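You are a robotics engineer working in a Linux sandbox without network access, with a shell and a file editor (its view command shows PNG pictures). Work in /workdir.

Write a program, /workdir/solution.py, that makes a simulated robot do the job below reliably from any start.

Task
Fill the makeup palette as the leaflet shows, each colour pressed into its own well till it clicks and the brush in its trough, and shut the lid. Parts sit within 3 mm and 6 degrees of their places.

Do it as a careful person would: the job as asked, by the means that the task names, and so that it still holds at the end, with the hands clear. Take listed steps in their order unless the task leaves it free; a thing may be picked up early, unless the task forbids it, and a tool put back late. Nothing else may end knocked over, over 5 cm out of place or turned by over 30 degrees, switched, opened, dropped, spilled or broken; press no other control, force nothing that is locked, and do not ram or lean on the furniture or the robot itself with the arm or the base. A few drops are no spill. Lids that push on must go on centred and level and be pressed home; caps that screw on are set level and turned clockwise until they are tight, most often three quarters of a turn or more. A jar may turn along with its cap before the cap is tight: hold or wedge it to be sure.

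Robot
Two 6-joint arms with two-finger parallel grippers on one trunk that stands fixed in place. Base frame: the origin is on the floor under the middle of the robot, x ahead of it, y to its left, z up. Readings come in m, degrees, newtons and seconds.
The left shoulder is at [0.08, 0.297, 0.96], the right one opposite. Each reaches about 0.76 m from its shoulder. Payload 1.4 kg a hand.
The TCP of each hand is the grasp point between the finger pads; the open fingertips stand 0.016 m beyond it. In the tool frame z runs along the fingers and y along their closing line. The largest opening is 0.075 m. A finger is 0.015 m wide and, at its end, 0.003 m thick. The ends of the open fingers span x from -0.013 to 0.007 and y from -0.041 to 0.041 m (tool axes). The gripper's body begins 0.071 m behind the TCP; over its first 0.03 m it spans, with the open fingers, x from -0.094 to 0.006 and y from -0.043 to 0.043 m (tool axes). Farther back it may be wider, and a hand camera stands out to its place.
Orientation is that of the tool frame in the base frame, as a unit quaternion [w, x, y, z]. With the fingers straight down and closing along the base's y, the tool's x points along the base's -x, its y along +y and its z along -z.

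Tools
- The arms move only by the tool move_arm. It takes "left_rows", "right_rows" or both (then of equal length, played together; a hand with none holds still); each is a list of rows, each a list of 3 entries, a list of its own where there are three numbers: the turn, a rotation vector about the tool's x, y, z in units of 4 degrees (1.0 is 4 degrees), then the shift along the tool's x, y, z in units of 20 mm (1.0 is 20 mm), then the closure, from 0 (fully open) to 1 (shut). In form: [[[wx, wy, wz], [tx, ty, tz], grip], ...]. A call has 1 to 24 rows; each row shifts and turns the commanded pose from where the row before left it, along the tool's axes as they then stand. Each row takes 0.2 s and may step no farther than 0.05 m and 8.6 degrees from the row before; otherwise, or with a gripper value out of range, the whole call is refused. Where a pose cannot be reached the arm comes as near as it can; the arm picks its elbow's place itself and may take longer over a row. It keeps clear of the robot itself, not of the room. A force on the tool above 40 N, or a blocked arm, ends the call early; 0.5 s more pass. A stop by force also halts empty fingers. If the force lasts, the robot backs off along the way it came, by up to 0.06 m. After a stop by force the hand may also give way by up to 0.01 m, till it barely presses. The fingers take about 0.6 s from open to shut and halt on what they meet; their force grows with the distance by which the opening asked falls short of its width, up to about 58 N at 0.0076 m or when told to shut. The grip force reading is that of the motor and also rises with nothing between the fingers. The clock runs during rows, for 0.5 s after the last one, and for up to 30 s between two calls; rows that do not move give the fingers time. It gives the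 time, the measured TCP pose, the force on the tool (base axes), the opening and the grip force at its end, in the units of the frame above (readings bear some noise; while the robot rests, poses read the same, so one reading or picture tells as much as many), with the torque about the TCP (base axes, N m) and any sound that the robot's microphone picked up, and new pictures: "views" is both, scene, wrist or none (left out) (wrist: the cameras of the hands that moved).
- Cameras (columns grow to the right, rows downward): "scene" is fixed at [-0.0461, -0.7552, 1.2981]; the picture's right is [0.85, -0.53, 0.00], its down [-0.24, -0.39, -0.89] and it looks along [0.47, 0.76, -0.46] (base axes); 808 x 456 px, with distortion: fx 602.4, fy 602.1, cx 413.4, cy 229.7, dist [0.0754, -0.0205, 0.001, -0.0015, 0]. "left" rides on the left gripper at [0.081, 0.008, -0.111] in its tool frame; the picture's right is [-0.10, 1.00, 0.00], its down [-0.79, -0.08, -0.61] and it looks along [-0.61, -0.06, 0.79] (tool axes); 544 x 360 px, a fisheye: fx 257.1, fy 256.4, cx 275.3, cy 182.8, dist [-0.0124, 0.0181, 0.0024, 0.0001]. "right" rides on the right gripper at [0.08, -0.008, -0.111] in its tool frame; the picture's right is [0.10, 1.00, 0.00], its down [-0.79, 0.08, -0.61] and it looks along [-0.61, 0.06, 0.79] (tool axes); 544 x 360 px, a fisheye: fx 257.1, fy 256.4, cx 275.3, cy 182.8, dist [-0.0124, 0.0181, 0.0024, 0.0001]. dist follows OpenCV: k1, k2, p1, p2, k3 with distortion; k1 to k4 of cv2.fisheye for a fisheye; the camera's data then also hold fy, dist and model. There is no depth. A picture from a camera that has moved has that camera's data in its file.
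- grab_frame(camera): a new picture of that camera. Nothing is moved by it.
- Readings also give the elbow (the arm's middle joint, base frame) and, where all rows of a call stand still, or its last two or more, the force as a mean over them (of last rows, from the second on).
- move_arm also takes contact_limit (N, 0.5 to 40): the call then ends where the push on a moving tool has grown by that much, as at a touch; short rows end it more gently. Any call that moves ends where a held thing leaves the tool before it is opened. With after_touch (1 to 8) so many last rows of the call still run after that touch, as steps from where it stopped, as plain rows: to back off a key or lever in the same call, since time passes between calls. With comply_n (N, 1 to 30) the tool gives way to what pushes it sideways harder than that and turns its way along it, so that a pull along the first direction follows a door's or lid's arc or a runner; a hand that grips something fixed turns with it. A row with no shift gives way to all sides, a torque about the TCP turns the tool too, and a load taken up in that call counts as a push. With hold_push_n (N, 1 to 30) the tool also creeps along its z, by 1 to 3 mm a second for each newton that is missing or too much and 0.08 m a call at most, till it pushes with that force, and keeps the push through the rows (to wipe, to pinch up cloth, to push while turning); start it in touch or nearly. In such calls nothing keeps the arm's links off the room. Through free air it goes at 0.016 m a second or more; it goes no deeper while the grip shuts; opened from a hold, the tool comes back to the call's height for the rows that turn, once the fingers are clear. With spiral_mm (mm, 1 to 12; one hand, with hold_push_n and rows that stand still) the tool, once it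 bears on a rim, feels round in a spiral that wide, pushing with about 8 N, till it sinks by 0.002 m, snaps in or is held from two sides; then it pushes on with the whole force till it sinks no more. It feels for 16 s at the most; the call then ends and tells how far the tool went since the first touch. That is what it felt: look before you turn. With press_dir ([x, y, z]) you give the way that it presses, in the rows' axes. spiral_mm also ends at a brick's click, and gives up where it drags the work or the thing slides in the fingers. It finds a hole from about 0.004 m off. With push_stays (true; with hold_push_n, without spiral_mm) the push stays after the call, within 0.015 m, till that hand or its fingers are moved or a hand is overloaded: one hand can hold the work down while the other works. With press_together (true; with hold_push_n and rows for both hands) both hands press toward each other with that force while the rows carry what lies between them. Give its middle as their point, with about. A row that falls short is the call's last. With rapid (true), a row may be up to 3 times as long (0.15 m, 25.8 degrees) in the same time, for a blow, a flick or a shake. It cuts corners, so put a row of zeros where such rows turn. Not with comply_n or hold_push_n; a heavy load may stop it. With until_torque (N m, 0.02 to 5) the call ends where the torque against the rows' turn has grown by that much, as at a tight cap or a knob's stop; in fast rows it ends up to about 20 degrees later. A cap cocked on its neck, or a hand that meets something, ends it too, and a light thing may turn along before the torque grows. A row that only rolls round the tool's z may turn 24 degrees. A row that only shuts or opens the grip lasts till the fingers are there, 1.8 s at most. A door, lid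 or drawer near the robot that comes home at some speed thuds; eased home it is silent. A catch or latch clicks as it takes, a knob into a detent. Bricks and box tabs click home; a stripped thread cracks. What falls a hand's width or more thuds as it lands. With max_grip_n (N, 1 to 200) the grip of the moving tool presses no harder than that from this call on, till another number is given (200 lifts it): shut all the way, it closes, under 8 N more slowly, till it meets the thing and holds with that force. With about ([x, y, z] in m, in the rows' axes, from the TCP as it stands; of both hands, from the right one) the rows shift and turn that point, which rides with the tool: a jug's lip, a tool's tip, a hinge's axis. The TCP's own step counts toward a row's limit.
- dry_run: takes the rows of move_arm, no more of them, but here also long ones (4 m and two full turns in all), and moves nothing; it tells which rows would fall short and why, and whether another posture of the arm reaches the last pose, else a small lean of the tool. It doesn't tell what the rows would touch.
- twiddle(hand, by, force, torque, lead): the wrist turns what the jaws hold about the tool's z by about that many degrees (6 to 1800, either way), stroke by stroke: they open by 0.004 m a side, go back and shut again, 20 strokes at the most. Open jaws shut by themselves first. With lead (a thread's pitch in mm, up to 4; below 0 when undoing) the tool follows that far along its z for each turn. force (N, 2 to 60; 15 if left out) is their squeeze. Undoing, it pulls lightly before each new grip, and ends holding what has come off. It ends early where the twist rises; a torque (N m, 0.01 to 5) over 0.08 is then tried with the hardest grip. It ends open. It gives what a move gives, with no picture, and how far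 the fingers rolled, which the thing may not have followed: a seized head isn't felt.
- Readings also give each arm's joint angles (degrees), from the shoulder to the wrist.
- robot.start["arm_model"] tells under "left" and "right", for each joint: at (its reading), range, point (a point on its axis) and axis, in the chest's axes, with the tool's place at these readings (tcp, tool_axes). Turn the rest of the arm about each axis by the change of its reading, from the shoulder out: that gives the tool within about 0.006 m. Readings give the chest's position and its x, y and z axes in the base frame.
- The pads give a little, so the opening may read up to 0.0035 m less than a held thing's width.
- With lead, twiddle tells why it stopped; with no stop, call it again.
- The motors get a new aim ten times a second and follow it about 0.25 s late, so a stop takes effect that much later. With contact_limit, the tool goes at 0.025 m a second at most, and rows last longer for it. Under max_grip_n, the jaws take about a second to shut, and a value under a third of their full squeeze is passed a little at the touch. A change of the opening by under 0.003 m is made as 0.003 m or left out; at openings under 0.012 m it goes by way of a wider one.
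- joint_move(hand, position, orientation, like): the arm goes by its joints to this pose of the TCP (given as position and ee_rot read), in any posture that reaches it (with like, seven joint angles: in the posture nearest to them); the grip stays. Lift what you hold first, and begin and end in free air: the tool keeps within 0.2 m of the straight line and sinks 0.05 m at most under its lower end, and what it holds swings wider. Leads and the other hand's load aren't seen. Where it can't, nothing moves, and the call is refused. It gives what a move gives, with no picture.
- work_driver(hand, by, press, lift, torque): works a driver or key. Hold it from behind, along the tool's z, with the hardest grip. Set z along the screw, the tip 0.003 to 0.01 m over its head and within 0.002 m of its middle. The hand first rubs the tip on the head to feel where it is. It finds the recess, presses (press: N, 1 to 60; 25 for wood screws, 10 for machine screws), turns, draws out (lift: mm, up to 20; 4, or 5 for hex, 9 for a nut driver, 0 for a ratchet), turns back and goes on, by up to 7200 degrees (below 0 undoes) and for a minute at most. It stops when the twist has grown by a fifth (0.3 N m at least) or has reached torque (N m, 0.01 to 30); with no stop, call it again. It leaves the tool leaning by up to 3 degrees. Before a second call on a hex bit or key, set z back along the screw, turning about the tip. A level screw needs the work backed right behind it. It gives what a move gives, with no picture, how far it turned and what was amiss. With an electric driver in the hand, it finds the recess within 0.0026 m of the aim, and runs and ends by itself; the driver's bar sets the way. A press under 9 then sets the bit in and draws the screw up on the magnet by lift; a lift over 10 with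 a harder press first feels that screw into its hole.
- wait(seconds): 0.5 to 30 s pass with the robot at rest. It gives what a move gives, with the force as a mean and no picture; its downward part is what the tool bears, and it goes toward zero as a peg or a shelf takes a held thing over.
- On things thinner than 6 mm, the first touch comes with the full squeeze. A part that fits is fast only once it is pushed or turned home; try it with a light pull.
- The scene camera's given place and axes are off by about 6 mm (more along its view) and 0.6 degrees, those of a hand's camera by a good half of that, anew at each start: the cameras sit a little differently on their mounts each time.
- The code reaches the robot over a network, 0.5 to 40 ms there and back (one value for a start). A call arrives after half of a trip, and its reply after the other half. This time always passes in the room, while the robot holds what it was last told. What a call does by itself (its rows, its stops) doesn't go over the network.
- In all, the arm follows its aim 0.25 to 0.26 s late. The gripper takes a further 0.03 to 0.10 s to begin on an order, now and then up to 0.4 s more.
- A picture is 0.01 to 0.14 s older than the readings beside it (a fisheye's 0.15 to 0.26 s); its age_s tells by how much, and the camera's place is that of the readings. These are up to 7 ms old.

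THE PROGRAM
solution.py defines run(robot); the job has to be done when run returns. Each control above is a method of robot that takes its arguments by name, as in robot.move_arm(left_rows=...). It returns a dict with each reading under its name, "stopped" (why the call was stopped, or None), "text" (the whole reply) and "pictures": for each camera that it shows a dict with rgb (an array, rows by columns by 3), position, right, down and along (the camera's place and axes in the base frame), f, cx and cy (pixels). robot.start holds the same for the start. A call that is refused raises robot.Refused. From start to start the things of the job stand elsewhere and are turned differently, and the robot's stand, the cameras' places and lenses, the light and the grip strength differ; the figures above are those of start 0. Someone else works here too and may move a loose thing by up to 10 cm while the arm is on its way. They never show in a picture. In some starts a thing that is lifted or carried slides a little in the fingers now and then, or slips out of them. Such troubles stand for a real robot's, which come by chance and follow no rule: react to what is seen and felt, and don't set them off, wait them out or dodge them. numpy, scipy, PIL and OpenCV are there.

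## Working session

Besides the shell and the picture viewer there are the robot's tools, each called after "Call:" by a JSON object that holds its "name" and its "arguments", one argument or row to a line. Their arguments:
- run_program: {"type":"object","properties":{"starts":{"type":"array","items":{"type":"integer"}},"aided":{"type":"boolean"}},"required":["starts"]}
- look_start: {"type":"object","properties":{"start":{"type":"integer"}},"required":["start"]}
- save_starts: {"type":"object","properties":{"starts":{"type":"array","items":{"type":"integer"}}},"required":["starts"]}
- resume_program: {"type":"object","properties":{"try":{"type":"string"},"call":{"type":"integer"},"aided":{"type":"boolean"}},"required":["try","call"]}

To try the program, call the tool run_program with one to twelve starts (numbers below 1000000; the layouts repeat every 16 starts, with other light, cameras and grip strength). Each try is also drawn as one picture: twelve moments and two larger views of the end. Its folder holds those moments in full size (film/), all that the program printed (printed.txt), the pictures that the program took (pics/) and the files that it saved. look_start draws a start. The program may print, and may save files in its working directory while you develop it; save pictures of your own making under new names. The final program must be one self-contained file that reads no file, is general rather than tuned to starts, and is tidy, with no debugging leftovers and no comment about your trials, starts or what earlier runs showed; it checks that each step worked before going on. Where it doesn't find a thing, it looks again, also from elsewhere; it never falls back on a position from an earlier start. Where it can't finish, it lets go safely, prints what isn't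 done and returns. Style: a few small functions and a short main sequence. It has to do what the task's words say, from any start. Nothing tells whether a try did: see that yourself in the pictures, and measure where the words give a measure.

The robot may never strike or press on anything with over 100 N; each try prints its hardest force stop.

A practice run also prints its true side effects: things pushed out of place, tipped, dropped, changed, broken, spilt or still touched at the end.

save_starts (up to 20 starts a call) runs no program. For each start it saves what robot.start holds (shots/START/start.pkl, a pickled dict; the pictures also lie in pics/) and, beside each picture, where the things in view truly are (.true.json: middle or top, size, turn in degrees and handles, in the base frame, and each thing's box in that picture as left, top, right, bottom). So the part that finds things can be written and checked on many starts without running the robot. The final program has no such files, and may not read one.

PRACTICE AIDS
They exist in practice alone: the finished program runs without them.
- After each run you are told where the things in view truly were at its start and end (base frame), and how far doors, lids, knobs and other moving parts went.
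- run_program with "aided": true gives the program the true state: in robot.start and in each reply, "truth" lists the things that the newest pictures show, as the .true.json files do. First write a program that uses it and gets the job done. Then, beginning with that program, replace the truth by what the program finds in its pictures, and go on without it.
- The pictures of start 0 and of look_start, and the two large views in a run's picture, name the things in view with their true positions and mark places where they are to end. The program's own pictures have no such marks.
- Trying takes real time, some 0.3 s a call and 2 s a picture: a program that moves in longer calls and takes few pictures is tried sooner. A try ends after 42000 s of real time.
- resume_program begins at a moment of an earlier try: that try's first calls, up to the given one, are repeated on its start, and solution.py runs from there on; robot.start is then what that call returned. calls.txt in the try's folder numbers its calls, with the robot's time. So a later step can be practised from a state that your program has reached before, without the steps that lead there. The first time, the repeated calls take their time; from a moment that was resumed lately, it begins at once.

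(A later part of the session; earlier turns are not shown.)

Call:
{"name": "run_program", "arguments": {
  "starts": [312,313,314,315,316,317,318,319]
}}

```text
start 312: the program ran to its end; ended at 1026 s after 735 calls; force stops 0; side effects: none; picture: runs/041_start312/film.png
truly, at the start (base frame, m): makeup palette middle [0.522, -0.077, 0.746], turned -91.0 degrees; palette brush middle [0.641, -0.265, 0.746], turned -5.0 degrees; eye shadow pan middle [0.553, 0.258, 0.746], turned 148.0 degrees; eye shadow pan middle [0.463, 0.147, 0.746], turned 84.0 degrees; eye shadow pan middle [0.401, 0.134, 0.746], turned 43.0 degrees; eye shadow pan middle [0.473, 0.213, 0.746], turned -143.0 degrees; eye shadow pan middle [0.373, -0.119, 0.746], turned 26.0 degrees; eye shadow pan middle [0.484, 0.096, 0.746], turned 80.0 degrees; eye shadow pan middle [0.398, 0.251, 0.746], turned -25.0 degrees; eye shadow pan middle [0.571, 0.33, 0.746], turned 99.0 degrees; blush pan middle [0.45, -0.258, 0.746], turned 26.0 degrees; blush pan middle [0.414, -0.439, 0.746], turned -21.0 degrees; blush pan middle [0.504, -0.359, 0.746], turned -12.0 degrees; blush pan middle [0.349, -0.229, 0.746], turned 54.0 degrees; palette lid middle [0.641, -0.08, 0.814], turned to 118.0 degrees (shut 0.0, open 118.0); door lever middle [0.189, 0.522, 1.021], turned to -0.0 degrees (shut 0.0, open 40.0)
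truly, at the end (base frame, m): makeup palette middle [0.462, -0.05, 0.746], turned -109.0 degrees; palette brush middle [0.43, -0.139, 0.752], turned -18.0 degrees; eye shadow pan middle [0.534, 0.023, 0.753], turned 71.0 degrees; eye shadow pan middle [0.519, -0.021, 0.753], turned 161.0 degrees; eye shadow pan middle [0.505, -0.064, 0.753], turned -19.0 degrees; eye shadow pan middle [0.49, -0.108, 0.753], turned 162.0 degrees; eye shadow pan middle [0.492, 0.037, 0.753], turned -17.0 degrees; eye shadow pan middle [0.478, -0.007, 0.753], turned 161.0 degrees; eye shadow pan middle [0.463, -0.05, 0.753], turned -110.0 degrees; eye shadow pan middle [0.448, -0.094, 0.753], turned 72.0 degrees; blush pan middle [0.45, 0.051, 0.752], turned 81.0 degrees; blush pan middle [0.435, 0.008, 0.752], turned -16.0 degrees; blush pan middle [0.42, -0.036, 0.752], turned -29.0 degrees; blush pan middle [0.406, -0.08, 0.752], turned 37.0 degrees; door lever middle [0.189, 0.522, 1.021], turned to -0.0 degrees (shut 0.0, open 40.0); palette lid middle [0.461, -0.05, 0.762], turned to -0.0 degrees (shut 0.0, open 118.0)
truly, parts that move: palette lid turns from 0 (shut) to 118 (open) degrees: 118 at the start, -0 to 118 on the way, -0 at the end; door lever turns from 0 (shut) to 40 (open) degrees: -0 at the start, -0 to -0 on the way, -0 at the end; door turns from 0 (shut) to 100 (open) degrees: 0 at the start, 0 to 0 on the way, 0 at the end
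Trouble: the palette has moved
Trouble: the fingers are at the wrong height
The palette is filled and shut.

start 313: the program ran to its end; ended at 845 s after 611 calls; force stops 0; side effects: none; picture: runs/041_start313/film.png
truly, at the start (base frame, m): makeup palette middle [0.456, -0.204, 0.746], turned 167.0 degrees; palette brush middle [0.476, -0.362, 0.746], turned -171.0 degrees; eye shadow pan middle [0.315, 0.051, 0.746], turned 14.0 degrees; eye shadow pan middle [0.277, 0.124, 0.746], turned 86.0 degrees; eye shadow pan middle [0.376, 0.149, 0.746], turned 74.0 degrees; eye shadow pan middle [0.236, -0.086, 0.746], turned 127.0 degrees; eye shadow pan middle [0.277, 0.246, 0.746], turned -63.0 degrees; eye shadow pan middle [0.281, 0.19, 0.746], turned 117.0 degrees; eye shadow pan middle [0.34, -0.008, 0.746], turned 85.0 degrees; eye shadow pan middle [0.483, -0.047, 0.746], turned -2.0 degrees; blush pan middle [0.267, -0.156, 0.746], turned 50.0 degrees; blush pan middle [0.364, -0.353, 0.746], turned -13.0 degrees; blush pan middle [0.301, -0.402, 0.746], turned 72.0 degrees; blush pan middle [0.273, -0.345, 0.746], turned -167.0 degrees; palette lid middle [0.429, -0.32, 0.814], turned to 118.0 degrees (shut 0.0, open 118.0); palette leaflet middle [0.584, 0.205, 0.873], turned -90.0 degrees
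truly, at the end (base frame, m): makeup palette middle [0.437, -0.127, 0.746], turned 175.0 degrees; palette brush middle [0.344, -0.118, 0.752], turned -94.0 degrees; eye shadow pan middle [0.525, -0.18, 0.753], turned -95.0 degrees; eye shadow pan middle [0.479, -0.176, 0.753], turned -5.0 degrees; eye shadow pan middle [0.433, -0.172, 0.753], turned -5.0 degrees; eye shadow pan middle [0.388, -0.168, 0.753], turned -94.0 degrees; eye shadow pan middle [0.529, -0.136, 0.753], turned 176.0 degrees; eye shadow pan middle [0.483, -0.132, 0.753], turned -6.0 degrees; eye shadow pan middle [0.437, -0.128, 0.753], turned -5.0 degrees; eye shadow pan middle [0.391, -0.125, 0.753], turned -95.0 degrees; blush pan middle [0.532, -0.091, 0.752], turned -67.0 degrees; blush pan middle [0.487, -0.087, 0.752], turned -38.0 degrees; blush pan middle [0.441, -0.084, 0.752], turned 90.0 degrees; blush pan middle [0.395, -0.08, 0.752], turned -148.0 degrees; door lever middle [0.039, 0.472, 1.021], turned to -0.0 degrees (shut 0.0, open 40.0); palette lid middle [0.437, -0.127, 0.762], turned to -0.0 degrees (shut 0.0, open 118.0)
truly, parts that move: palette lid turns from 0 (shut) to 118 (open) degrees: 118 at the start, -0 to 118 on the way, -0 at the end; door lever turns from 0 (shut) to 40 (open) degrees: -0 at the start, -0 to -0 on the way, -0 at the end
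The palette is filled and shut.

start 314: the program ran to its end; ended at 922 s after 649 calls; force stops 0; side effects: none; picture: runs/041_start314/film.png
truly, at the start (base frame, m): makeup palette middle [0.393, -0.142, 0.746], turned 176.0 degrees; palette brush middle [0.405, -0.362, 0.746], turned -61.0 degrees; eye shadow pan middle [0.316, 0.024, 0.746], turned 147.0 degrees; eye shadow pan middle [0.276, 0.236, 0.746], turned 145.0 degrees; eye shadow pan middle [0.358, 0.134, 0.746], turned -73.0 degrees; eye shadow pan middle [0.293, 0.113, 0.746], turned 120.0 degrees; eye shadow pan middle [0.443, -0.021, 0.746], turned -51.0 degrees; eye shadow pan middle [0.45, 0.178, 0.746], turned -91.0 degrees; eye shadow pan middle [0.206, 0.041, 0.746], turned -62.0 degrees; eye shadow pan middle [0.296, 0.308, 0.746], turned -10.0 degrees; blush pan middle [0.252, -0.424, 0.746], turned 50.0 degrees; blush pan middle [0.42, -0.27, 0.746], turned 67.0 degrees; blush pan middle [0.221, -0.166, 0.746], turned -6.0 degrees; blush pan middle [0.25, -0.291, 0.746], turned 132.0 degrees; palette lid middle [0.385, -0.261, 0.814], turned to 118.0 degrees (shut 0.0, open 118.0); palette leaflet middle [0.584, 0.255, 0.873], turned -90.0 degrees
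truly, at the end (base frame, m): makeup palette middle [0.335, -0.068, 0.746], turned -171.0 degrees; palette brush middle [0.242, -0.08, 0.752], turned -81.0 degrees; eye shadow pan middle [0.433, -0.098, 0.753], turned 98.0 degrees; eye shadow pan middle [0.388, -0.105, 0.753], turned 9.0 degrees; eye shadow pan middle [0.342, -0.112, 0.753], turned -171.0 degrees; eye shadow pan middle [0.297, -0.119, 0.753], turned 99.0 degrees; eye shadow pan middle [0.427, -0.055, 0.753], turned -81.0 degrees; eye shadow pan middle [0.381, -0.062, 0.753], turned -171.0 degrees; eye shadow pan middle [0.336, -0.069, 0.753], turned -81.0 degrees; eye shadow pan middle [0.29, -0.076, 0.753], turned -171.0 degrees; blush pan middle [0.42, -0.01, 0.752], turned -32.0 degrees; blush pan middle [0.374, -0.017, 0.752], turned 39.0 degrees; blush pan middle [0.329, -0.024, 0.752], turned -128.0 degrees; blush pan middle [0.283, -0.031, 0.752], turned 141.0 degrees; palette lid middle [0.335, -0.067, 0.762], turned to -0.0 degrees (shut 0.0, open 118.0); palette leaflet middle [0.584, 0.255, 0.873], turned -90.0 degrees
truly, parts that move: palette lid turns from 0 (shut) to 118 (open) degrees: 118 at the start, -0 to 118 on the way, -0 at the end; door lever turns from 0 (shut) to 40 (open) degrees: -0 at the start, -0 to -0 on the way, -0 at the end
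The palette is filled and shut.

start 315: the program ran to its end; ended at 872 s after 623 calls; force stops 0; side effects: none; picture: runs/041_start315/film.png
truly, at the start (base frame, m): makeup palette middle [0.401, -0.153, 0.746], turned -87.0 degrees; palette brush middle [0.37, -0.388, 0.746], turned -106.0 degrees; eye shadow pan middle [0.344, 0.226, 0.746], turned -13.0 degrees; eye shadow pan middle [0.447, 0.032, 0.746], turned -73.0 degrees; eye shadow pan middle [0.427, 0.162, 0.746], turned -73.0 degrees; eye shadow pan middle [0.333, 0.004, 0.746], turned 166.0 degrees; eye shadow pan middle [0.367, 0.096, 0.746], turned -104.0 degrees; eye shadow pan middle [0.303, 0.137, 0.746], turned -33.0 degrees; eye shadow pan middle [0.272, -0.043, 0.746], turned -15.0 degrees; eye shadow pan middle [0.247, 0.123, 0.746], turned -42.0 degrees; blush pan middle [0.282, -0.295, 0.746], turned 7.0 degrees; blush pan middle [0.629, -0.179, 0.746], turned 12.0 degrees; blush pan middle [0.466, -0.376, 0.746], turned 21.0 degrees; blush pan middle [0.253, -0.235, 0.746], turned 8.0 degrees; palette lid middle [0.519, -0.148, 0.814], turned to 118.0 degrees (shut 0.0, open 118.0); palette leaflet middle [0.602, 0.094, 0.873], turned -91.0 degrees
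truly, at the end (base frame, m): makeup palette middle [0.367, -0.087, 0.746], turned -101.0 degrees; palette brush middle [0.348, -0.178, 0.752], turned -11.0 degrees; eye shadow pan middle [0.429, -0.005, 0.753], turned -11.0 degrees; eye shadow pan middle [0.42, -0.05, 0.753], turned -101.0 degrees; eye shadow pan middle [0.412, -0.095, 0.753], turned -101.0 degrees; eye shadow pan middle [0.403, -0.141, 0.753], turned 79.0 degrees; eye shadow pan middle [0.386, 0.003, 0.753], turned -11.0 degrees; eye shadow pan middle [0.377, -0.042, 0.753], turned -101.0 degrees; eye shadow pan middle [0.368, -0.087, 0.753], turned -101.0 degrees; eye shadow pan middle [0.36, -0.132, 0.753], turned -11.0 degrees; blush pan middle [0.342, 0.012, 0.752], turned 63.0 degrees; blush pan middle [0.333, -0.033, 0.752], turned 70.0 degrees; blush pan middle [0.324, -0.079, 0.752], turned 9.0 degrees; blush pan middle [0.315, -0.124, 0.752], turned -34.0 degrees; door lever middle [0.089, 0.472, 1.021], turned to -0.0 degrees (shut 0.0, open 40.0); palette lid middle [0.367, -0.087, 0.762], turned to -0.0 degrees (shut 0.0, open 118.0)
truly, parts that move: palette lid turns from 0 (shut) to 118 (open) degrees: 118 at the start, -0 to 118 on the way, -0 at the end; door lever turns from 0 (shut) to 40 (open) degrees: -0 at the start, -0 to -0 on the way, -0 at the end
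The palette is filled and shut.

start 316: the program ran to its end; ended at 1040 s after 737 calls; force stops 0; side effects: none; picture: runs/041_start316/film.png
truly, at the start (base frame, m): makeup palette middle [0.474, -0.029, 0.746], turned -92.0 degrees; palette brush middle [0.614, -0.213, 0.746], turned -161.0 degrees; eye shadow pan middle [0.591, 0.081, 0.746], turned -28.0 degrees; eye shadow pan middle [0.557, 0.181, 0.746], turned -52.0 degrees; eye shadow pan middle [0.416, 0.226, 0.746], turned -21.0 degrees; eye shadow pan middle [0.345, 0.064, 0.746], turned -43.0 degrees; eye shadow pan middle [0.379, 0.168, 0.746], turned -148.0 degrees; eye shadow pan middle [0.478, 0.201, 0.746], turned 90.0 degrees; eye shadow pan middle [0.588, 0.274, 0.746], turned 163.0 degrees; eye shadow pan middle [0.44, 0.347, 0.746], turned -42.0 degrees; blush pan middle [0.663, -0.078, 0.746], turned 13.0 degrees; blush pan middle [0.593, -0.34, 0.746], turned 71.0 degrees; blush pan middle [0.485, -0.228, 0.746], turned -91.0 degrees; blush pan middle [0.365, -0.239, 0.746], turned 46.0 degrees; door lever middle [0.189, 0.572, 1.021], turned to -0.0 degrees (shut 0.0, open 40.0); palette lid middle [0.593, -0.034, 0.814], turned to 118.0 degrees (shut 0.0, open 118.0)
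truly, at the end (base frame, m): makeup palette middle [0.437, 0.032, 0.746], turned -51.0 degrees; palette brush middle [0.497, -0.04, 0.752], turned 39.0 degrees; eye shadow pan middle [0.414, 0.132, 0.753], turned 38.0 degrees; eye shadow pan middle [0.443, 0.096, 0.753], turned -142.0 degrees; eye shadow pan middle [0.472, 0.06, 0.753], turned -141.0 degrees; eye shadow pan middle [0.5, 0.024, 0.753], turned -51.0 degrees; eye shadow pan middle [0.38, 0.104, 0.753], turned 129.0 degrees; eye shadow pan middle [0.409, 0.068, 0.753], turned 39.0 degrees; eye shadow pan middle [0.437, 0.032, 0.753], turned 129.0 degrees; eye shadow pan middle [0.466, -0.003, 0.753], turned -141.0 degrees; blush pan middle [0.345, 0.076, 0.752], turned 31.0 degrees; blush pan middle [0.373, 0.04, 0.752], turned 116.0 degrees; blush pan middle [0.402, 0.004, 0.752], turned -50.0 degrees; blush pan middle [0.431, -0.032, 0.752], turned 81.0 degrees; door lever middle [0.189, 0.572, 1.021], turned to -0.0 degrees (shut 0.0, open 40.0); palette lid middle [0.436, 0.031, 0.762], turned to -0.0 degrees (shut 0.0, open 118.0)
truly, parts that move: door lever turns from 0 (shut) to 40 (open) degrees: -0 at the start, -0 to -0 on the way, -0 at the end; palette lid turns from 0 (shut) to 118 (open) degrees: 118 at the start, -0 to 118 on the way, -0 at the end; door turns from 0 (shut) to 100 (open) degrees: 0 at the start, 0 to 0 on the way, 0 at the end
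The palette is filled and shut.

start 317: the program ran to its end; ended at 1020 s after 715 calls; force stops 0; side effects: none; picture: runs/041_start317/film.png
truly, at the start (base frame, m): makeup palette middle [0.589, -0.081, 0.746], turned -161.0 degrees; palette brush middle [0.529, -0.248, 0.746], turned -171.0 degrees; eye shadow pan middle [0.45, 0.28, 0.746], turned 117.0 degrees; eye shadow pan middle [0.491, 0.112, 0.746], turned -80.0 degrees; eye shadow pan middle [0.578, 0.309, 0.746], turned -150.0 degrees; eye shadow pan middle [0.524, 0.24, 0.746], turned -1.0 degrees; eye shadow pan middle [0.483, 0.378, 0.746], turned -38.0 degrees; eye shadow pan middle [0.379, 0.151, 0.746], turned 85.0 degrees; eye shadow pan middle [0.58, 0.158, 0.746], turned -12.0 degrees; eye shadow pan middle [0.366, 0.29, 0.746], turned -163.0 degrees; blush pan middle [0.479, -0.325, 0.746], turned 4.0 degrees; blush pan middle [0.579, 0.105, 0.746], turned -51.0 degrees; blush pan middle [0.389, -0.301, 0.746], turned -113.0 degrees; blush pan middle [0.332, 0.0, 0.746], turned 118.0 degrees; palette lid middle [0.628, -0.194, 0.814], turned to 118.0 degrees (shut 0.0, open 118.0); door lever middle [0.189, 0.572, 1.021], turned to -0.0 degrees (shut 0.0, open 40.0)
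truly, at the end (base frame, m): makeup palette middle [0.438, -0.033, 0.746], turned -160.0 degrees; palette brush middle [0.349, -0.064, 0.752], turned -69.0 degrees; eye shadow pan middle [0.54, -0.043, 0.753], turned 111.0 degrees; eye shadow pan middle [0.497, -0.059, 0.753], turned -160.0 degrees; eye shadow pan middle [0.454, -0.075, 0.753], turned 111.0 degrees; eye shadow pan middle [0.411, -0.091, 0.753], turned -69.0 degrees; eye shadow pan middle [0.525, -0.002, 0.753], turned -159.0 degrees; eye shadow pan middle [0.482, -0.018, 0.753], turned 21.0 degrees; eye shadow pan middle [0.439, -0.034, 0.753], turned -69.0 degrees; eye shadow pan middle [0.396, -0.05, 0.753], turned 111.0 degrees; blush pan middle [0.509, 0.04, 0.752], turned 15.0 degrees; blush pan middle [0.466, 0.024, 0.752], turned -94.0 degrees; blush pan middle [0.423, 0.008, 0.752], turned -70.0 degrees; blush pan middle [0.38, -0.008, 0.752], turned -42.0 degrees; door lever middle [0.189, 0.572, 1.021], turned to -0.0 degrees (shut 0.0, open 40.0); palette lid middle [0.438, -0.032, 0.762], turned to -0.0 degrees (shut 0.0, open 118.0)
truly, parts that move: palette lid turns from 0 (shut) to 118 (open) degrees: 118 at the start, -0 to 118 on the way, -0 at the end; door lever turns from 0 (shut) to 40 (open) degrees: -0 at the start, -0 to -0 on the way, -0 at the end; door turns from 0 (shut) to 100 (open) degrees: 0 at the start, 0 to 0 on the way, 0 at the end
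Trouble: the palette has moved
The palette is filled and shut.

start 318: the program ran to its end; ended at 1095 s after 803 calls; force stops 0; side effects: none; picture: runs/041_start318/film.png
truly, at the start (base frame, m): makeup palette middle [0.595, -0.169, 0.746], turned -148.0 degrees; palette brush middle [0.366, -0.345, 0.746], turned 91.0 degrees; eye shadow pan middle [0.525, 0.069, 0.746], turned -136.0 degrees; eye shadow pan middle [0.434, 0.335, 0.746], turned 59.0 degrees; eye shadow pan middle [0.56, 0.204, 0.746], turned -110.0 degrees; eye shadow pan middle [0.47, -0.002, 0.746], turned 13.0 degrees; eye shadow pan middle [0.384, -0.069, 0.746], turned 43.0 degrees; eye shadow pan middle [0.399, 0.138, 0.746], turned 70.0 degrees; eye shadow pan middle [0.373, -0.005, 0.746], turned 50.0 degrees; eye shadow pan middle [0.367, 0.063, 0.746], turned -77.0 degrees; blush pan middle [0.544, -0.35, 0.746], turned 133.0 degrees; blush pan middle [0.349, -0.17, 0.746], turned 32.0 degrees; blush pan middle [0.411, -0.225, 0.746], turned 15.0 degrees; blush pan middle [0.443, -0.344, 0.746], turned 155.0 degrees; palette lid middle [0.658, -0.27, 0.814], turned to 118.0 degrees (shut 0.0, open 118.0); door lever middle [0.189, 0.522, 1.021], turned to -0.0 degrees (shut 0.0, open 40.0)
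truly, at the end (base frame, m): makeup palette middle [0.517, -0.198, 0.746], turned -129.0 degrees; palette brush middle [0.457, -0.269, 0.752], turned -39.0 degrees; eye shadow pan middle [0.61, -0.155, 0.753], turned 140.0 degrees; eye shadow pan middle [0.581, -0.191, 0.753], turned -129.0 degrees; eye shadow pan middle [0.552, -0.227, 0.753], turned 141.0 degrees; eye shadow pan middle [0.523, -0.262, 0.753], turned -39.0 degrees; eye shadow pan middle [0.576, -0.128, 0.753], turned 141.0 degrees; eye shadow pan middle [0.547, -0.163, 0.753], turned -39.0 degrees; eye shadow pan middle [0.518, -0.199, 0.753], turned -39.0 degrees; eye shadow pan middle [0.489, -0.235, 0.753], turned -129.0 degrees; blush pan middle [0.541, -0.099, 0.752], turned 130.0 degrees; blush pan middle [0.512, -0.135, 0.752], turned -9.0 degrees; blush pan middle [0.483, -0.17, 0.752], turned -28.0 degrees; blush pan middle [0.454, -0.206, 0.752], turned 48.0 degrees; door lever middle [0.189, 0.522, 1.021], turned to -0.0 degrees (shut 0.0, open 40.0); palette lid middle [0.516, -0.198, 0.762], turned to -0.0 degrees (shut 0.0, open 118.0)
truly, parts that move: palette lid turns from 0 (shut) to 118 (open) degrees: 118 at the start, -0 to 118 on the way, -0 at the end; door lever turns from 0 (shut) to 40 (open) degrees: -0 at the start, -0 to -0 on the way, -0 at the end; door turns from 0 (shut) to 100 (open) degrees: 0 at the start, 0 to 0 on the way, 0 at the end
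The palette is filled and shut.

start 319: the program ran to its end; ended at 1163 s after 803 calls; force stops 0; side effects: none; picture: runs/041_start319/film.png
truly, at the start (base frame, m): makeup palette middle [0.578, 0.026, 0.746], turned 179.0 degrees; palette brush middle [0.489, -0.173, 0.746], turned -60.0 degrees; eye shadow pan middle [0.37, 0.063, 0.746], turned 0.0 degrees; eye shadow pan middle [0.309, 0.098, 0.746], turned 25.0 degrees; eye shadow pan middle [0.448, 0.392, 0.746], turned -95.0 degrees; eye shadow pan middle [0.366, 0.19, 0.746], turned 119.0 degrees; eye shadow pan middle [0.483, 0.287, 0.746], turned 145.0 degrees; eye shadow pan middle [0.419, 0.032, 0.746], turned -5.0 degrees; eye shadow pan middle [0.393, 0.254, 0.746], turned -5.0 degrees; eye shadow pan middle [0.486, 0.157, 0.746], turned -45.0 degrees; blush pan middle [0.676, -0.099, 0.746], turned -140.0 degrees; blush pan middle [0.317, -0.121, 0.746], turned -145.0 degrees; blush pan middle [0.32, -0.331, 0.746], turned 87.0 degrees; blush pan middle [0.312, 0.036, 0.746], turned 170.0 degrees; palette lid middle [0.576, -0.093, 0.814], turned to 118.0 degrees (shut 0.0, open 118.0); palette leaflet middle [0.652, 0.34, 0.873], turned -84.0 degrees
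truly, at the end (base frame, m): makeup palette middle [0.417, -0.039, 0.746], turned 180.0 degrees; palette brush middle [0.322, -0.037, 0.752], turned -90.0 degrees; eye shadow pan middle [0.509, -0.084, 0.753], turned -90.0 degrees; eye shadow pan middle [0.463, -0.084, 0.753], turned 0.0 degrees; eye shadow pan middle [0.417, -0.084, 0.753], turned 180.0 degrees; eye shadow pan middle [0.371, -0.084, 0.753], turned 0.0 degrees; eye shadow pan middle [0.509, -0.04, 0.753], turned 0.0 degrees; eye shadow pan middle [0.463, -0.04, 0.753], turned -90.0 degrees; eye shadow pan middle [0.417, -0.04, 0.753], turned -91.0 degrees; eye shadow pan middle [0.371, -0.04, 0.753], turned 180.0 degrees; blush pan middle [0.509, 0.005, 0.752], turned 130.0 degrees; blush pan middle [0.463, 0.005, 0.752], turned -167.0 degrees; blush pan middle [0.417, 0.005, 0.752], turned 87.0 degrees; blush pan middle [0.371, 0.005, 0.752], turned 46.0 degrees; door lever middle [0.139, 0.622, 1.021], turned to -0.0 degrees (shut 0.0, open 40.0); palette lid middle [0.417, -0.038, 0.762], turned to -0.0 degrees (shut 0.0, open 118.0)
truly, parts that move: palette lid turns from 0 (shut) to 118 (open) degrees: 118 at the start, -0 to 118 on the way, -0 at the end; door lever turns from 0 (shut) to 40 (open) degrees: -0 at the start, -0 to -0 on the way, -0 at the end
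Trouble: there is no room for the palette
The palette is filled and shut.
```

```bash
cd /workdir && md5sum solution.py old/final_041.py
```

```text
96703184eadcfad7d40a07d7fe3b0a9b  solution.py
96703184eadcfad7d40a07d7fe3b0a9b  old/final_041.py
```

Call:
{"name": "run_program", "arguments": {
  "starts": [320,321,322,323,324,325,326,327]
}}

```text
start 320: the program ran to its end; ended at 809 s after 599 calls; force stops 0; side effects: none; picture: runs/042_start320/film.png
truly, at the start (base frame, m): makeup palette middle [0.466, 0.014, 0.746], turned -89.0 degrees; palette brush middle [0.523, -0.289, 0.746], turned -85.0 degrees; eye shadow pan middle [0.306, 0.136, 0.746], turned 91.0 degrees; eye shadow pan middle [0.356, -0.075, 0.746], turned -134.0 degrees; eye shadow pan middle [0.364, 0.197, 0.746], turned 163.0 degrees; eye shadow pan middle [0.454, 0.21, 0.746], turned 171.0 degrees; eye shadow pan middle [0.332, 0.384, 0.746], turned 87.0 degrees; eye shadow pan middle [0.447, 0.315, 0.746], turned 110.0 degrees; eye shadow pan middle [0.396, 0.249, 0.746], turned -3.0 degrees; eye shadow pan middle [0.478, 0.415, 0.746], turned 37.0 degrees; blush pan middle [0.401, -0.203, 0.746], turned -2.0 degrees; blush pan middle [0.349, 0.042, 0.746], turned -143.0 degrees; blush pan middle [0.394, -0.29, 0.746], turned -48.0 degrees; blush pan middle [0.569, -0.188, 0.746], turned -78.0 degrees; palette lid middle [0.585, 0.017, 0.814], turned to 118.0 degrees (shut 0.0, open 118.0); palette leaflet middle [0.66, 0.339, 0.873], turned -89.0 degrees
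truly, at the end (base frame, m): makeup palette middle [0.407, 0.001, 0.746], turned -71.0 degrees; palette brush middle [0.438, -0.088, 0.752], turned 18.0 degrees; eye shadow pan middle [0.42, 0.102, 0.753], turned -161.0 degrees; eye shadow pan middle [0.435, 0.059, 0.753], turned -71.0 degrees; eye shadow pan middle [0.45, 0.015, 0.753], turned -161.0 degrees; eye shadow pan middle [0.465, -0.028, 0.753], turned -161.0 degrees; eye shadow pan middle [0.378, 0.088, 0.753], turned 109.0 degrees; eye shadow pan middle [0.393, 0.044, 0.753], turned 110.0 degrees; eye shadow pan middle [0.408, 0.001, 0.753], turned 19.0 degrees; eye shadow pan middle [0.423, -0.043, 0.753], turned 19.0 degrees; blush pan middle [0.336, 0.073, 0.752], turned 25.0 degrees; blush pan middle [0.351, 0.03, 0.752], turned -126.0 degrees; blush pan middle [0.366, -0.014, 0.752], turned -29.0 degrees; blush pan middle [0.381, -0.057, 0.752], turned -58.0 degrees; door lever middle [0.139, 0.622, 1.021], turned to -0.0 degrees (shut 0.0, open 40.0); palette lid middle [0.407, 0.0, 0.762], turned to -0.0 degrees (shut 0.0, open 118.0)
truly, parts that move: palette lid turns from 0 (shut) to 118 (open) degrees: 118 at the start, -0 to 118 on the way, -0 at the end; door lever turns from 0 (shut) to 40 (open) degrees: -0 at the start, -0 to -0 on the way, -0 at the end
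The palette is filled and shut.

start 321: the program ran to its end; ended at 785 s after 596 calls; force stops 0; side effects: none; picture: runs/042_start321/film.png
truly, at the start (base frame, m): makeup palette middle [0.382, -0.094, 0.746], turned -82.0 degrees; palette brush middle [0.384, -0.295, 0.746], turned 83.0 degrees; eye shadow pan middle [0.188, 0.051, 0.746], turned -146.0 degrees; eye shadow pan middle [0.29, 0.209, 0.746], turned -13.0 degrees; eye shadow pan middle [0.437, 0.076, 0.746], turned -123.0 degrees; eye shadow pan middle [0.369, 0.214, 0.746], turned 131.0 degrees; eye shadow pan middle [0.421, 0.131, 0.746], turned 168.0 degrees; eye shadow pan middle [0.269, 0.102, 0.746], turned -109.0 degrees; eye shadow pan middle [0.259, 0.011, 0.746], turned 41.0 degrees; eye shadow pan middle [0.37, 0.297, 0.746], turned -142.0 degrees; blush pan middle [0.189, -0.195, 0.746], turned 90.0 degrees; blush pan middle [0.219, -0.402, 0.746], turned 53.0 degrees; blush pan middle [0.289, -0.275, 0.746], turned 38.0 degrees; blush pan middle [0.456, -0.366, 0.746], turned -174.0 degrees; palette lid middle [0.5, -0.078, 0.814], turned to 118.0 degrees (shut 0.0, open 118.0); palette leaflet middle [0.584, 0.255, 0.873], turned -90.0 degrees
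truly, at the end (base frame, m): makeup palette middle [0.379, -0.091, 0.746], turned -82.0 degrees; palette brush middle [0.391, -0.184, 0.752], turned 8.0 degrees; eye shadow pan middle [0.41, 0.007, 0.753], turned -81.0 degrees; eye shadow pan middle [0.417, -0.039, 0.753], turned 98.0 degrees; eye shadow pan middle [0.424, -0.084, 0.753], turned -81.0 degrees; eye shadow pan middle [0.43, -0.13, 0.753], turned 8.0 degrees; eye shadow pan middle [0.367, 0.0, 0.753], turned -82.0 degrees; eye shadow pan middle [0.373, -0.045, 0.753], turned 8.0 degrees; eye shadow pan middle [0.38, -0.091, 0.753], turned 98.0 degrees; eye shadow pan middle [0.387, -0.136, 0.753], turned 99.0 degrees; blush pan middle [0.322, -0.006, 0.752], turned 118.0 degrees; blush pan middle [0.329, -0.052, 0.752], turned 17.0 degrees; blush pan middle [0.336, -0.097, 0.752], turned -21.0 degrees; blush pan middle [0.342, -0.143, 0.752], turned 179.0 degrees; door lever middle [0.039, 0.522, 1.021], turned to -0.0 degrees (shut 0.0, open 40.0); palette lid middle [0.378, -0.091, 0.762], turned to -0.0 degrees (shut 0.0, open 118.0)
truly, parts that move: palette lid turns from 0 (shut) to 118 (open) degrees: 118 at the start, -0 to 118 on the way, -0 at the end; door lever turns from 0 (shut) to 40 (open) degrees: -0 at the start, -0 to -0 on the way, -0 at the end
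The palette is filled and shut.

start 322: the program ran to its end; ended at 783 s after 583 calls; force stops 0; side effects: none; picture: runs/042_start322/film.png
truly, at the start (base frame, m): makeup palette middle [0.489, -0.01, 0.746], turned -87.0 degrees; palette brush middle [0.517, -0.23, 0.746], turned 0.0 degrees; eye shadow pan middle [0.371, 0.144, 0.746], turned -110.0 degrees; eye shadow pan middle [0.448, 0.363, 0.746], turned 83.0 degrees; eye shadow pan middle [0.401, 0.275, 0.746], turned -14.0 degrees; eye shadow pan middle [0.31, 0.322, 0.746], turned -109.0 degrees; eye shadow pan middle [0.372, -0.088, 0.746], turned 104.0 degrees; eye shadow pan middle [0.346, 0.217, 0.746], turned 142.0 degrees; eye shadow pan middle [0.456, 0.212, 0.746], turned 163.0 degrees; eye shadow pan middle [0.296, 0.158, 0.746], turned -144.0 degrees; blush pan middle [0.384, -0.211, 0.746], turned 3.0 degrees; blush pan middle [0.427, -0.268, 0.746], turned -96.0 degrees; blush pan middle [0.312, -0.141, 0.746], turned 90.0 degrees; blush pan middle [0.376, 0.046, 0.746], turned 1.0 degrees; palette lid middle [0.608, -0.005, 0.814], turned to 118.0 degrees (shut 0.0, open 118.0); palette leaflet middle [0.644, 0.345, 0.873], turned -88.0 degrees
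truly, at the end (base frame, m): makeup palette middle [0.467, 0.007, 0.746], turned -101.0 degrees; palette brush middle [0.447, -0.085, 0.752], turned -11.0 degrees; eye shadow pan middle [0.53, 0.088, 0.753], turned -12.0 degrees; eye shadow pan middle [0.521, 0.043, 0.753], turned 79.0 degrees; eye shadow pan middle [0.512, -0.002, 0.753], turned -101.0 degrees; eye shadow pan middle [0.502, -0.047, 0.753], turned 168.0 degrees; eye shadow pan middle [0.487, 0.097, 0.753], turned 78.0 degrees; eye shadow pan middle [0.477, 0.052, 0.753], turned 78.0 degrees; eye shadow pan middle [0.468, 0.007, 0.753], turned 79.0 degrees; eye shadow pan middle [0.459, -0.038, 0.753], turned 169.0 degrees; blush pan middle [0.442, 0.106, 0.752], turned 58.0 degrees; blush pan middle [0.433, 0.061, 0.752], turned -63.0 degrees; blush pan middle [0.424, 0.016, 0.752], turned 34.0 degrees; blush pan middle [0.415, -0.03, 0.752], turned -8.0 degrees; palette leaflet middle [0.644, 0.345, 0.873], turned -88.0 degrees; palette lid middle [0.467, 0.007, 0.762], turned to -0.0 degrees (shut 0.0, open 118.0)
truly, parts that move: palette lid turns from 0 (shut) to 118 (open) degrees: 118 at the start, -0 to 118 on the way, -0 at the end; door lever turns from 0 (shut) to 40 (open) degrees: -0 at the start, -0 to -0 on the way, -0 at the end
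Trouble: the thing has moved
The palette is filled and shut.

start 323: the program ran to its end; ended at 797 s after 593 calls; force stops 0; side effects: none; picture: runs/042_start323/film.png
truly, at the start (base frame, m): makeup palette middle [0.471, -0.118, 0.746], turned 170.0 degrees; palette brush middle [0.384, -0.299, 0.746], turned -77.0 degrees; eye shadow pan middle [0.327, 0.009, 0.746], turned 91.0 degrees; eye shadow pan middle [0.269, 0.14, 0.746], turned 69.0 degrees; eye shadow pan middle [0.506, 0.009, 0.746], turned -55.0 degrees; eye shadow pan middle [0.434, 0.03, 0.746], turned 16.0 degrees; eye shadow pan middle [0.446, 0.099, 0.746], turned -102.0 degrees; eye shadow pan middle [0.393, 0.141, 0.746], turned -167.0 degrees; eye shadow pan middle [0.402, 0.25, 0.746], turned -29.0 degrees; eye shadow pan middle [0.263, 0.27, 0.746], turned -29.0 degrees; blush pan middle [0.271, 0.01, 0.746], turned 35.0 degrees; blush pan middle [0.298, -0.08, 0.746], turned -109.0 degrees; blush pan middle [0.274, -0.16, 0.746], turned -63.0 degrees; blush pan middle [0.309, -0.339, 0.746], turned -9.0 degrees; palette lid middle [0.451, -0.235, 0.814], turned to 118.0 degrees (shut 0.0, open 118.0); palette leaflet middle [0.63, 0.305, 0.873], turned -89.0 degrees
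truly, at the end (base frame, m): makeup palette middle [0.402, -0.004, 0.746], turned 168.0 degrees; palette brush middle [0.311, 0.017, 0.752], turned -101.0 degrees; eye shadow pan middle [0.483, -0.067, 0.753], turned 78.0 degrees; eye shadow pan middle [0.438, -0.058, 0.753], turned -12.0 degrees; eye shadow pan middle [0.393, -0.049, 0.753], turned -102.0 degrees; eye shadow pan middle [0.348, -0.039, 0.753], turned -12.0 degrees; eye shadow pan middle [0.492, -0.024, 0.753], turned 168.0 degrees; eye shadow pan middle [0.447, -0.015, 0.753], turned 168.0 degrees; eye shadow pan middle [0.402, -0.005, 0.753], turned -102.0 degrees; eye shadow pan middle [0.357, 0.004, 0.753], turned -102.0 degrees; blush pan middle [0.501, 0.02, 0.752], turned -23.0 degrees; blush pan middle [0.456, 0.029, 0.752], turned -172.0 degrees; blush pan middle [0.411, 0.039, 0.752], turned 151.0 degrees; blush pan middle [0.366, 0.048, 0.752], turned -39.0 degrees; door lever middle [0.089, 0.572, 1.021], turned to -0.0 degrees (shut 0.0, open 40.0); palette lid middle [0.403, -0.004, 0.762], turned to -0.0 degrees (shut 0.0, open 118.0)
truly, parts that move: palette lid turns from 0 (shut) to 118 (open) degrees: 118 at the start, -0 to 118 on the way, -0 at the end; door lever turns from 0 (shut) to 40 (open) degrees: -0 at the start, -0 to -0 on the way, -0 at the end
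The palette is filled and shut.

start 324: the program ran to its end; ended at 870 s after 626 calls; force stops 0; side effects: none; picture: runs/042_start324/film.png
truly, at the start (base frame, m): makeup palette middle [0.375, -0.043, 0.746], turned -90.0 degrees; palette brush middle [0.52, -0.158, 0.746], turned 115.0 degrees; eye shadow pan middle [0.235, 0.01, 0.746], turned -170.0 degrees; eye shadow pan middle [0.268, -0.201, 0.746], turned -78.0 degrees; eye shadow pan middle [0.297, 0.209, 0.746], turned -54.0 degrees; eye shadow pan middle [0.246, 0.282, 0.746], turned 21.0 degrees; eye shadow pan middle [0.235, 0.109, 0.746], turned -165.0 degrees; eye shadow pan middle [0.399, 0.216, 0.746], turned 72.0 degrees; eye shadow pan middle [0.195, -0.074, 0.746], turned 78.0 degrees; eye shadow pan middle [0.223, 0.17, 0.746], turned -152.0 degrees; blush pan middle [0.373, -0.266, 0.746], turned -119.0 degrees; blush pan middle [0.526, -0.382, 0.746], turned 24.0 degrees; blush pan middle [0.278, -0.323, 0.746], turned -105.0 degrees; blush pan middle [0.354, -0.444, 0.746], turned -25.0 degrees; palette lid middle [0.494, -0.042, 0.814], turned to 118.0 degrees (shut 0.0, open 118.0); palette leaflet middle [0.584, 0.255, 0.873], turned -90.0 degrees
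truly, at the end (base frame, m): makeup palette middle [0.36, 0.054, 0.746], turned -78.0 degrees; palette brush middle [0.378, -0.038, 0.752], turned 12.0 degrees; eye shadow pan middle [0.385, 0.154, 0.753], turned -78.0 degrees; eye shadow pan middle [0.394, 0.109, 0.753], turned -168.0 degrees; eye shadow pan middle [0.404, 0.064, 0.753], turned 12.0 degrees; eye shadow pan middle [0.414, 0.019, 0.753], turned 102.0 degrees; eye shadow pan middle [0.342, 0.145, 0.753], turned -77.0 degrees; eye shadow pan middle [0.351, 0.1, 0.753], turned 13.0 degrees; eye shadow pan middle [0.361, 0.055, 0.753], turned -168.0 degrees; eye shadow pan middle [0.371, 0.01, 0.753], turned -168.0 degrees; blush pan middle [0.298, 0.135, 0.752], turned -108.0 degrees; blush pan middle [0.307, 0.09, 0.752], turned 78.0 degrees; blush pan middle [0.317, 0.045, 0.752], turned 40.0 degrees; blush pan middle [0.327, 0.0, 0.752], turned 8.0 degrees; palette lid middle [0.359, 0.054, 0.762], turned to -0.0 degrees (shut 0.0, open 118.0); palette leaflet middle [0.584, 0.255, 0.873], turned -90.0 degrees
truly, parts that move: palette lid turns from 0 (shut) to 118 (open) degrees: 118 at the start, -0 to 118 on the way, -0 at the end; door lever turns from 0 (shut) to 40 (open) degrees: -0 at the start, -0 to -0 on the way, -0 at the end
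The palette is filled and shut.

start 325: the program ran to its end; ended at 1683 s after 1164 calls; force stops 0; side effects: none; picture: runs/042_start325/film.png
truly, at the start (base frame, m): makeup palette middle [0.638, -0.053, 0.746], turned 71.0 degrees; palette brush middle [0.676, -0.26, 0.746], turned -151.0 degrees; eye shadow pan middle [0.518, 0.138, 0.746], turned -134.0 degrees; eye shadow pan middle [0.49, 0.279, 0.746], turned -163.0 degrees; eye shadow pan middle [0.622, 0.38, 0.746], turned 137.0 degrees; eye shadow pan middle [0.448, 0.123, 0.746], turned -91.0 degrees; eye shadow pan middle [0.567, 0.258, 0.746], turned -109.0 degrees; eye shadow pan middle [0.521, 0.443, 0.746], turned -137.0 degrees; eye shadow pan middle [0.437, 0.366, 0.746], turned -155.0 degrees; eye shadow pan middle [0.573, 0.313, 0.746], turned -87.0 degrees; blush pan middle [0.464, 0.035, 0.746], turned -19.0 degrees; blush pan middle [0.411, -0.157, 0.746], turned 63.0 degrees; blush pan middle [0.539, -0.354, 0.746], turned -25.0 degrees; blush pan middle [0.483, -0.268, 0.746], turned 171.0 degrees; door lever middle [0.239, 0.622, 1.021], turned to -0.0 degrees (shut 0.0, open 40.0); door middle [-0.05, 0.622, 0.999], turned to 0.0 degrees (shut 0.0, open 100.0)
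truly, at the end (base frame, m): makeup palette middle [0.556, -0.193, 0.746], turned -33.0 degrees; palette brush middle [0.634, -0.245, 0.752], turned 57.0 degrees; eye shadow pan middle [0.503, -0.106, 0.753], turned -122.0 degrees; eye shadow pan middle [0.541, -0.13, 0.753], turned -122.0 degrees; eye shadow pan middle [0.58, -0.155, 0.753], turned 57.0 degrees; eye shadow pan middle [0.619, -0.18, 0.753], turned -123.0 degrees; eye shadow pan middle [0.479, -0.143, 0.753], turned 58.0 degrees; eye shadow pan middle [0.518, -0.168, 0.753], turned -122.0 degrees; eye shadow pan middle [0.557, -0.192, 0.753], turned 57.0 degrees; eye shadow pan middle [0.595, -0.217, 0.753], turned 147.0 degrees; blush pan middle [0.455, -0.181, 0.752], turned -4.0 degrees; blush pan middle [0.494, -0.206, 0.752], turned 143.0 degrees; blush pan middle [0.532, -0.23, 0.752], turned 33.0 degrees; blush pan middle [0.571, -0.255, 0.752], turned 171.0 degrees; door lever middle [0.239, 0.622, 1.021], turned to -0.0 degrees (shut 0.0, open 40.0); palette lid middle [0.556, -0.194, 0.762], turned to -0.0 degrees (shut 0.0, open 118.0)
truly, parts that move: door lever turns from 0 (shut) to 40 (open) degrees: -0 at the start, -0 to -0 on the way, -0 at the end; door turns from 0 (shut) to 100 (open) degrees: 0 at the start, 0 to 0 on the way, 0 at the end; palette lid turns from 0 (shut) to 118 (open) degrees: 118 at the start, -0 to 118 on the way, -0 at the end
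Trouble: stopped in row 4 (right hand): the held thing left the tool; the commanded pose is now the measured one
Trouble: the fingers are at the wrong height
Trouble: the grip has missed
Trouble: the thing has moved
Trouble: the fingers are at the wrong height
Trouble: the thing doesn't go into its well
Trouble: the thing has moved
The palette is filled and shut.

start 326: the program ran to its end; ended at 896 s after 661 calls; force stops 0; side effects: none; picture: runs/042_start326/film.png
truly, at the start (base frame, m): makeup palette middle [0.513, -0.05, 0.746], turned -93.0 degrees; palette brush middle [0.441, -0.214, 0.746], turned -2.0 degrees; eye shadow pan middle [0.44, 0.155, 0.746], turned 167.0 degrees; eye shadow pan middle [0.372, 0.128, 0.746], turned -37.0 degrees; eye shadow pan middle [0.507, 0.253, 0.746], turned 1.0 degrees; eye shadow pan middle [0.482, 0.348, 0.746], turned -8.0 degrees; eye shadow pan middle [0.567, 0.138, 0.746], turned 130.0 degrees; eye shadow pan middle [0.512, 0.115, 0.746], turned 151.0 degrees; eye shadow pan middle [0.349, 0.185, 0.746], turned 36.0 degrees; eye shadow pan middle [0.371, 0.03, 0.746], turned 102.0 degrees; blush pan middle [0.382, -0.267, 0.746], turned -156.0 degrees; blush pan middle [0.378, -0.129, 0.746], turned 42.0 degrees; blush pan middle [0.733, -0.218, 0.746], turned 116.0 degrees; blush pan middle [0.619, -0.21, 0.746], turned 21.0 degrees; palette lid middle [0.632, -0.055, 0.814], turned to 118.0 degrees (shut 0.0, open 118.0); palette leaflet middle [0.722, 0.301, 0.873], turned -90.0 degrees
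truly, at the end (base frame, m): makeup palette middle [0.45, -0.03, 0.746], turned -66.0 degrees; palette brush middle [0.486, -0.116, 0.752], turned 24.0 degrees; eye shadow pan middle [0.454, 0.072, 0.753], turned -157.0 degrees; eye shadow pan middle [0.473, 0.03, 0.753], turned 24.0 degrees; eye shadow pan middle [0.491, -0.012, 0.753], turned -66.0 degrees; eye shadow pan middle [0.51, -0.054, 0.753], turned -156.0 degrees; eye shadow pan middle [0.414, 0.055, 0.753], turned 113.0 degrees; eye shadow pan middle [0.432, 0.012, 0.753], turned 113.0 degrees; eye shadow pan middle [0.451, -0.03, 0.753], turned 23.0 degrees; eye shadow pan middle [0.469, -0.072, 0.753], turned 114.0 degrees; blush pan middle [0.373, 0.037, 0.752], turned -175.0 degrees; blush pan middle [0.391, -0.006, 0.752], turned 44.0 degrees; blush pan middle [0.41, -0.048, 0.752], turned 37.0 degrees; blush pan middle [0.428, -0.09, 0.752], turned 40.0 degrees; door lever middle [0.189, 0.572, 1.021], turned to -0.0 degrees (shut 0.0, open 40.0); palette lid middle [0.449, -0.03, 0.762], turned to -0.0 degrees (shut 0.0, open 118.0)
truly, parts that move: palette lid turns from 0 (shut) to 118 (open) degrees: 118 at the start, -0 to 118 on the way, -0 at the end; door lever turns from 0 (shut) to 40 (open) degrees: -0 at the start, -0 to -0 on the way, -0 at the end; door turns from 0 (shut) to 100 (open) degrees: 0 at the start, 0 to 0 on the way, 0 at the end
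The palette is filled and shut.

start 327: the program ran to its end; ended at 1378 s after 1022 calls; force stops 1, the hardest at 40 N; side effects: none; picture: runs/042_start327/film.png
truly, at the start (base frame, m): makeup palette middle [0.578, -0.128, 0.746], turned -93.0 degrees; palette brush middle [0.493, -0.334, 0.746], turned -162.0 degrees; eye shadow pan middle [0.451, 0.215, 0.746], turned -31.0 degrees; eye shadow pan middle [0.464, -0.118, 0.746], turned 171.0 degrees; eye shadow pan middle [0.572, 0.15, 0.746], turned 142.0 degrees; eye shadow pan middle [0.533, 0.236, 0.746], turned -37.0 degrees; eye shadow pan middle [0.429, -0.173, 0.746], turned -83.0 degrees; eye shadow pan middle [0.409, -0.273, 0.746], turned -73.0 degrees; eye shadow pan middle [0.514, 0.091, 0.746], turned 68.0 degrees; eye shadow pan middle [0.45, -0.029, 0.746], turned -51.0 degrees; blush pan middle [0.417, -0.429, 0.746], turned -132.0 degrees; blush pan middle [0.718, -0.372, 0.746], turned 126.0 degrees; blush pan middle [0.462, -0.264, 0.746], turned -169.0 degrees; blush pan middle [0.615, -0.323, 0.746], turned -11.0 degrees; palette lid middle [0.697, -0.134, 0.814], turned to 118.0 degrees (shut 0.0, open 118.0)
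truly, at the end (base frame, m): makeup palette middle [0.521, -0.06, 0.746], turned -119.0 degrees; palette brush middle [0.475, -0.142, 0.752], turned -29.0 degrees; eye shadow pan middle [0.605, -0.001, 0.753], turned 151.0 degrees; eye shadow pan middle [0.583, -0.041, 0.753], turned 151.0 degrees; eye shadow pan middle [0.561, -0.082, 0.753], turned 61.0 degrees; eye shadow pan middle [0.539, -0.122, 0.753], turned -119.0 degrees; eye shadow pan middle [0.566, 0.02, 0.753], turned -119.0 degrees; eye shadow pan middle [0.544, -0.02, 0.753], turned -119.0 degrees; eye shadow pan middle [0.522, -0.061, 0.753], turned -29.0 degrees; eye shadow pan middle [0.5, -0.101, 0.753], turned -119.0 degrees; blush pan middle [0.527, 0.042, 0.752], turned -98.0 degrees; blush pan middle [0.505, 0.001, 0.752], turned 161.0 degrees; blush pan middle [0.483, -0.039, 0.752], turned 163.0 degrees; blush pan middle [0.461, -0.079, 0.752], turned -40.0 degrees; door middle [-0.05, 0.472, 0.999], turned to 0.0 degrees (shut 0.0, open 100.0); palette lid middle [0.521, -0.06, 0.762], turned to -0.0 degrees (shut 0.0, open 118.0)
truly, parts that move: palette lid turns from 0 (shut) to 118 (open) degrees: 118 at the start, -0 to 118 on the way, -0 at the end; door turns from 0 (shut) to 100 (open) degrees: 0 at the start, 0 to 0 on the way, 0 at the end; door lever turns from 0 (shut) to 40 (open) degrees: -0 at the start, -0 to -0 on the way, -0 at the end
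Trouble: stopped in row 2 (right hand): the force on the tool passed its limit at 40 N (the readings are from after the stop); the commanded pose is now the measured one
Trouble: the lid has not clicked
Trouble: the lid has not clicked
Trouble: the lid has not clicked
Trouble: the lid has not clicked
Trouble: the lid has not clicked
Trouble: the lid has not clicked
Trouble: the lid has not clicked
Not done: the lid
```

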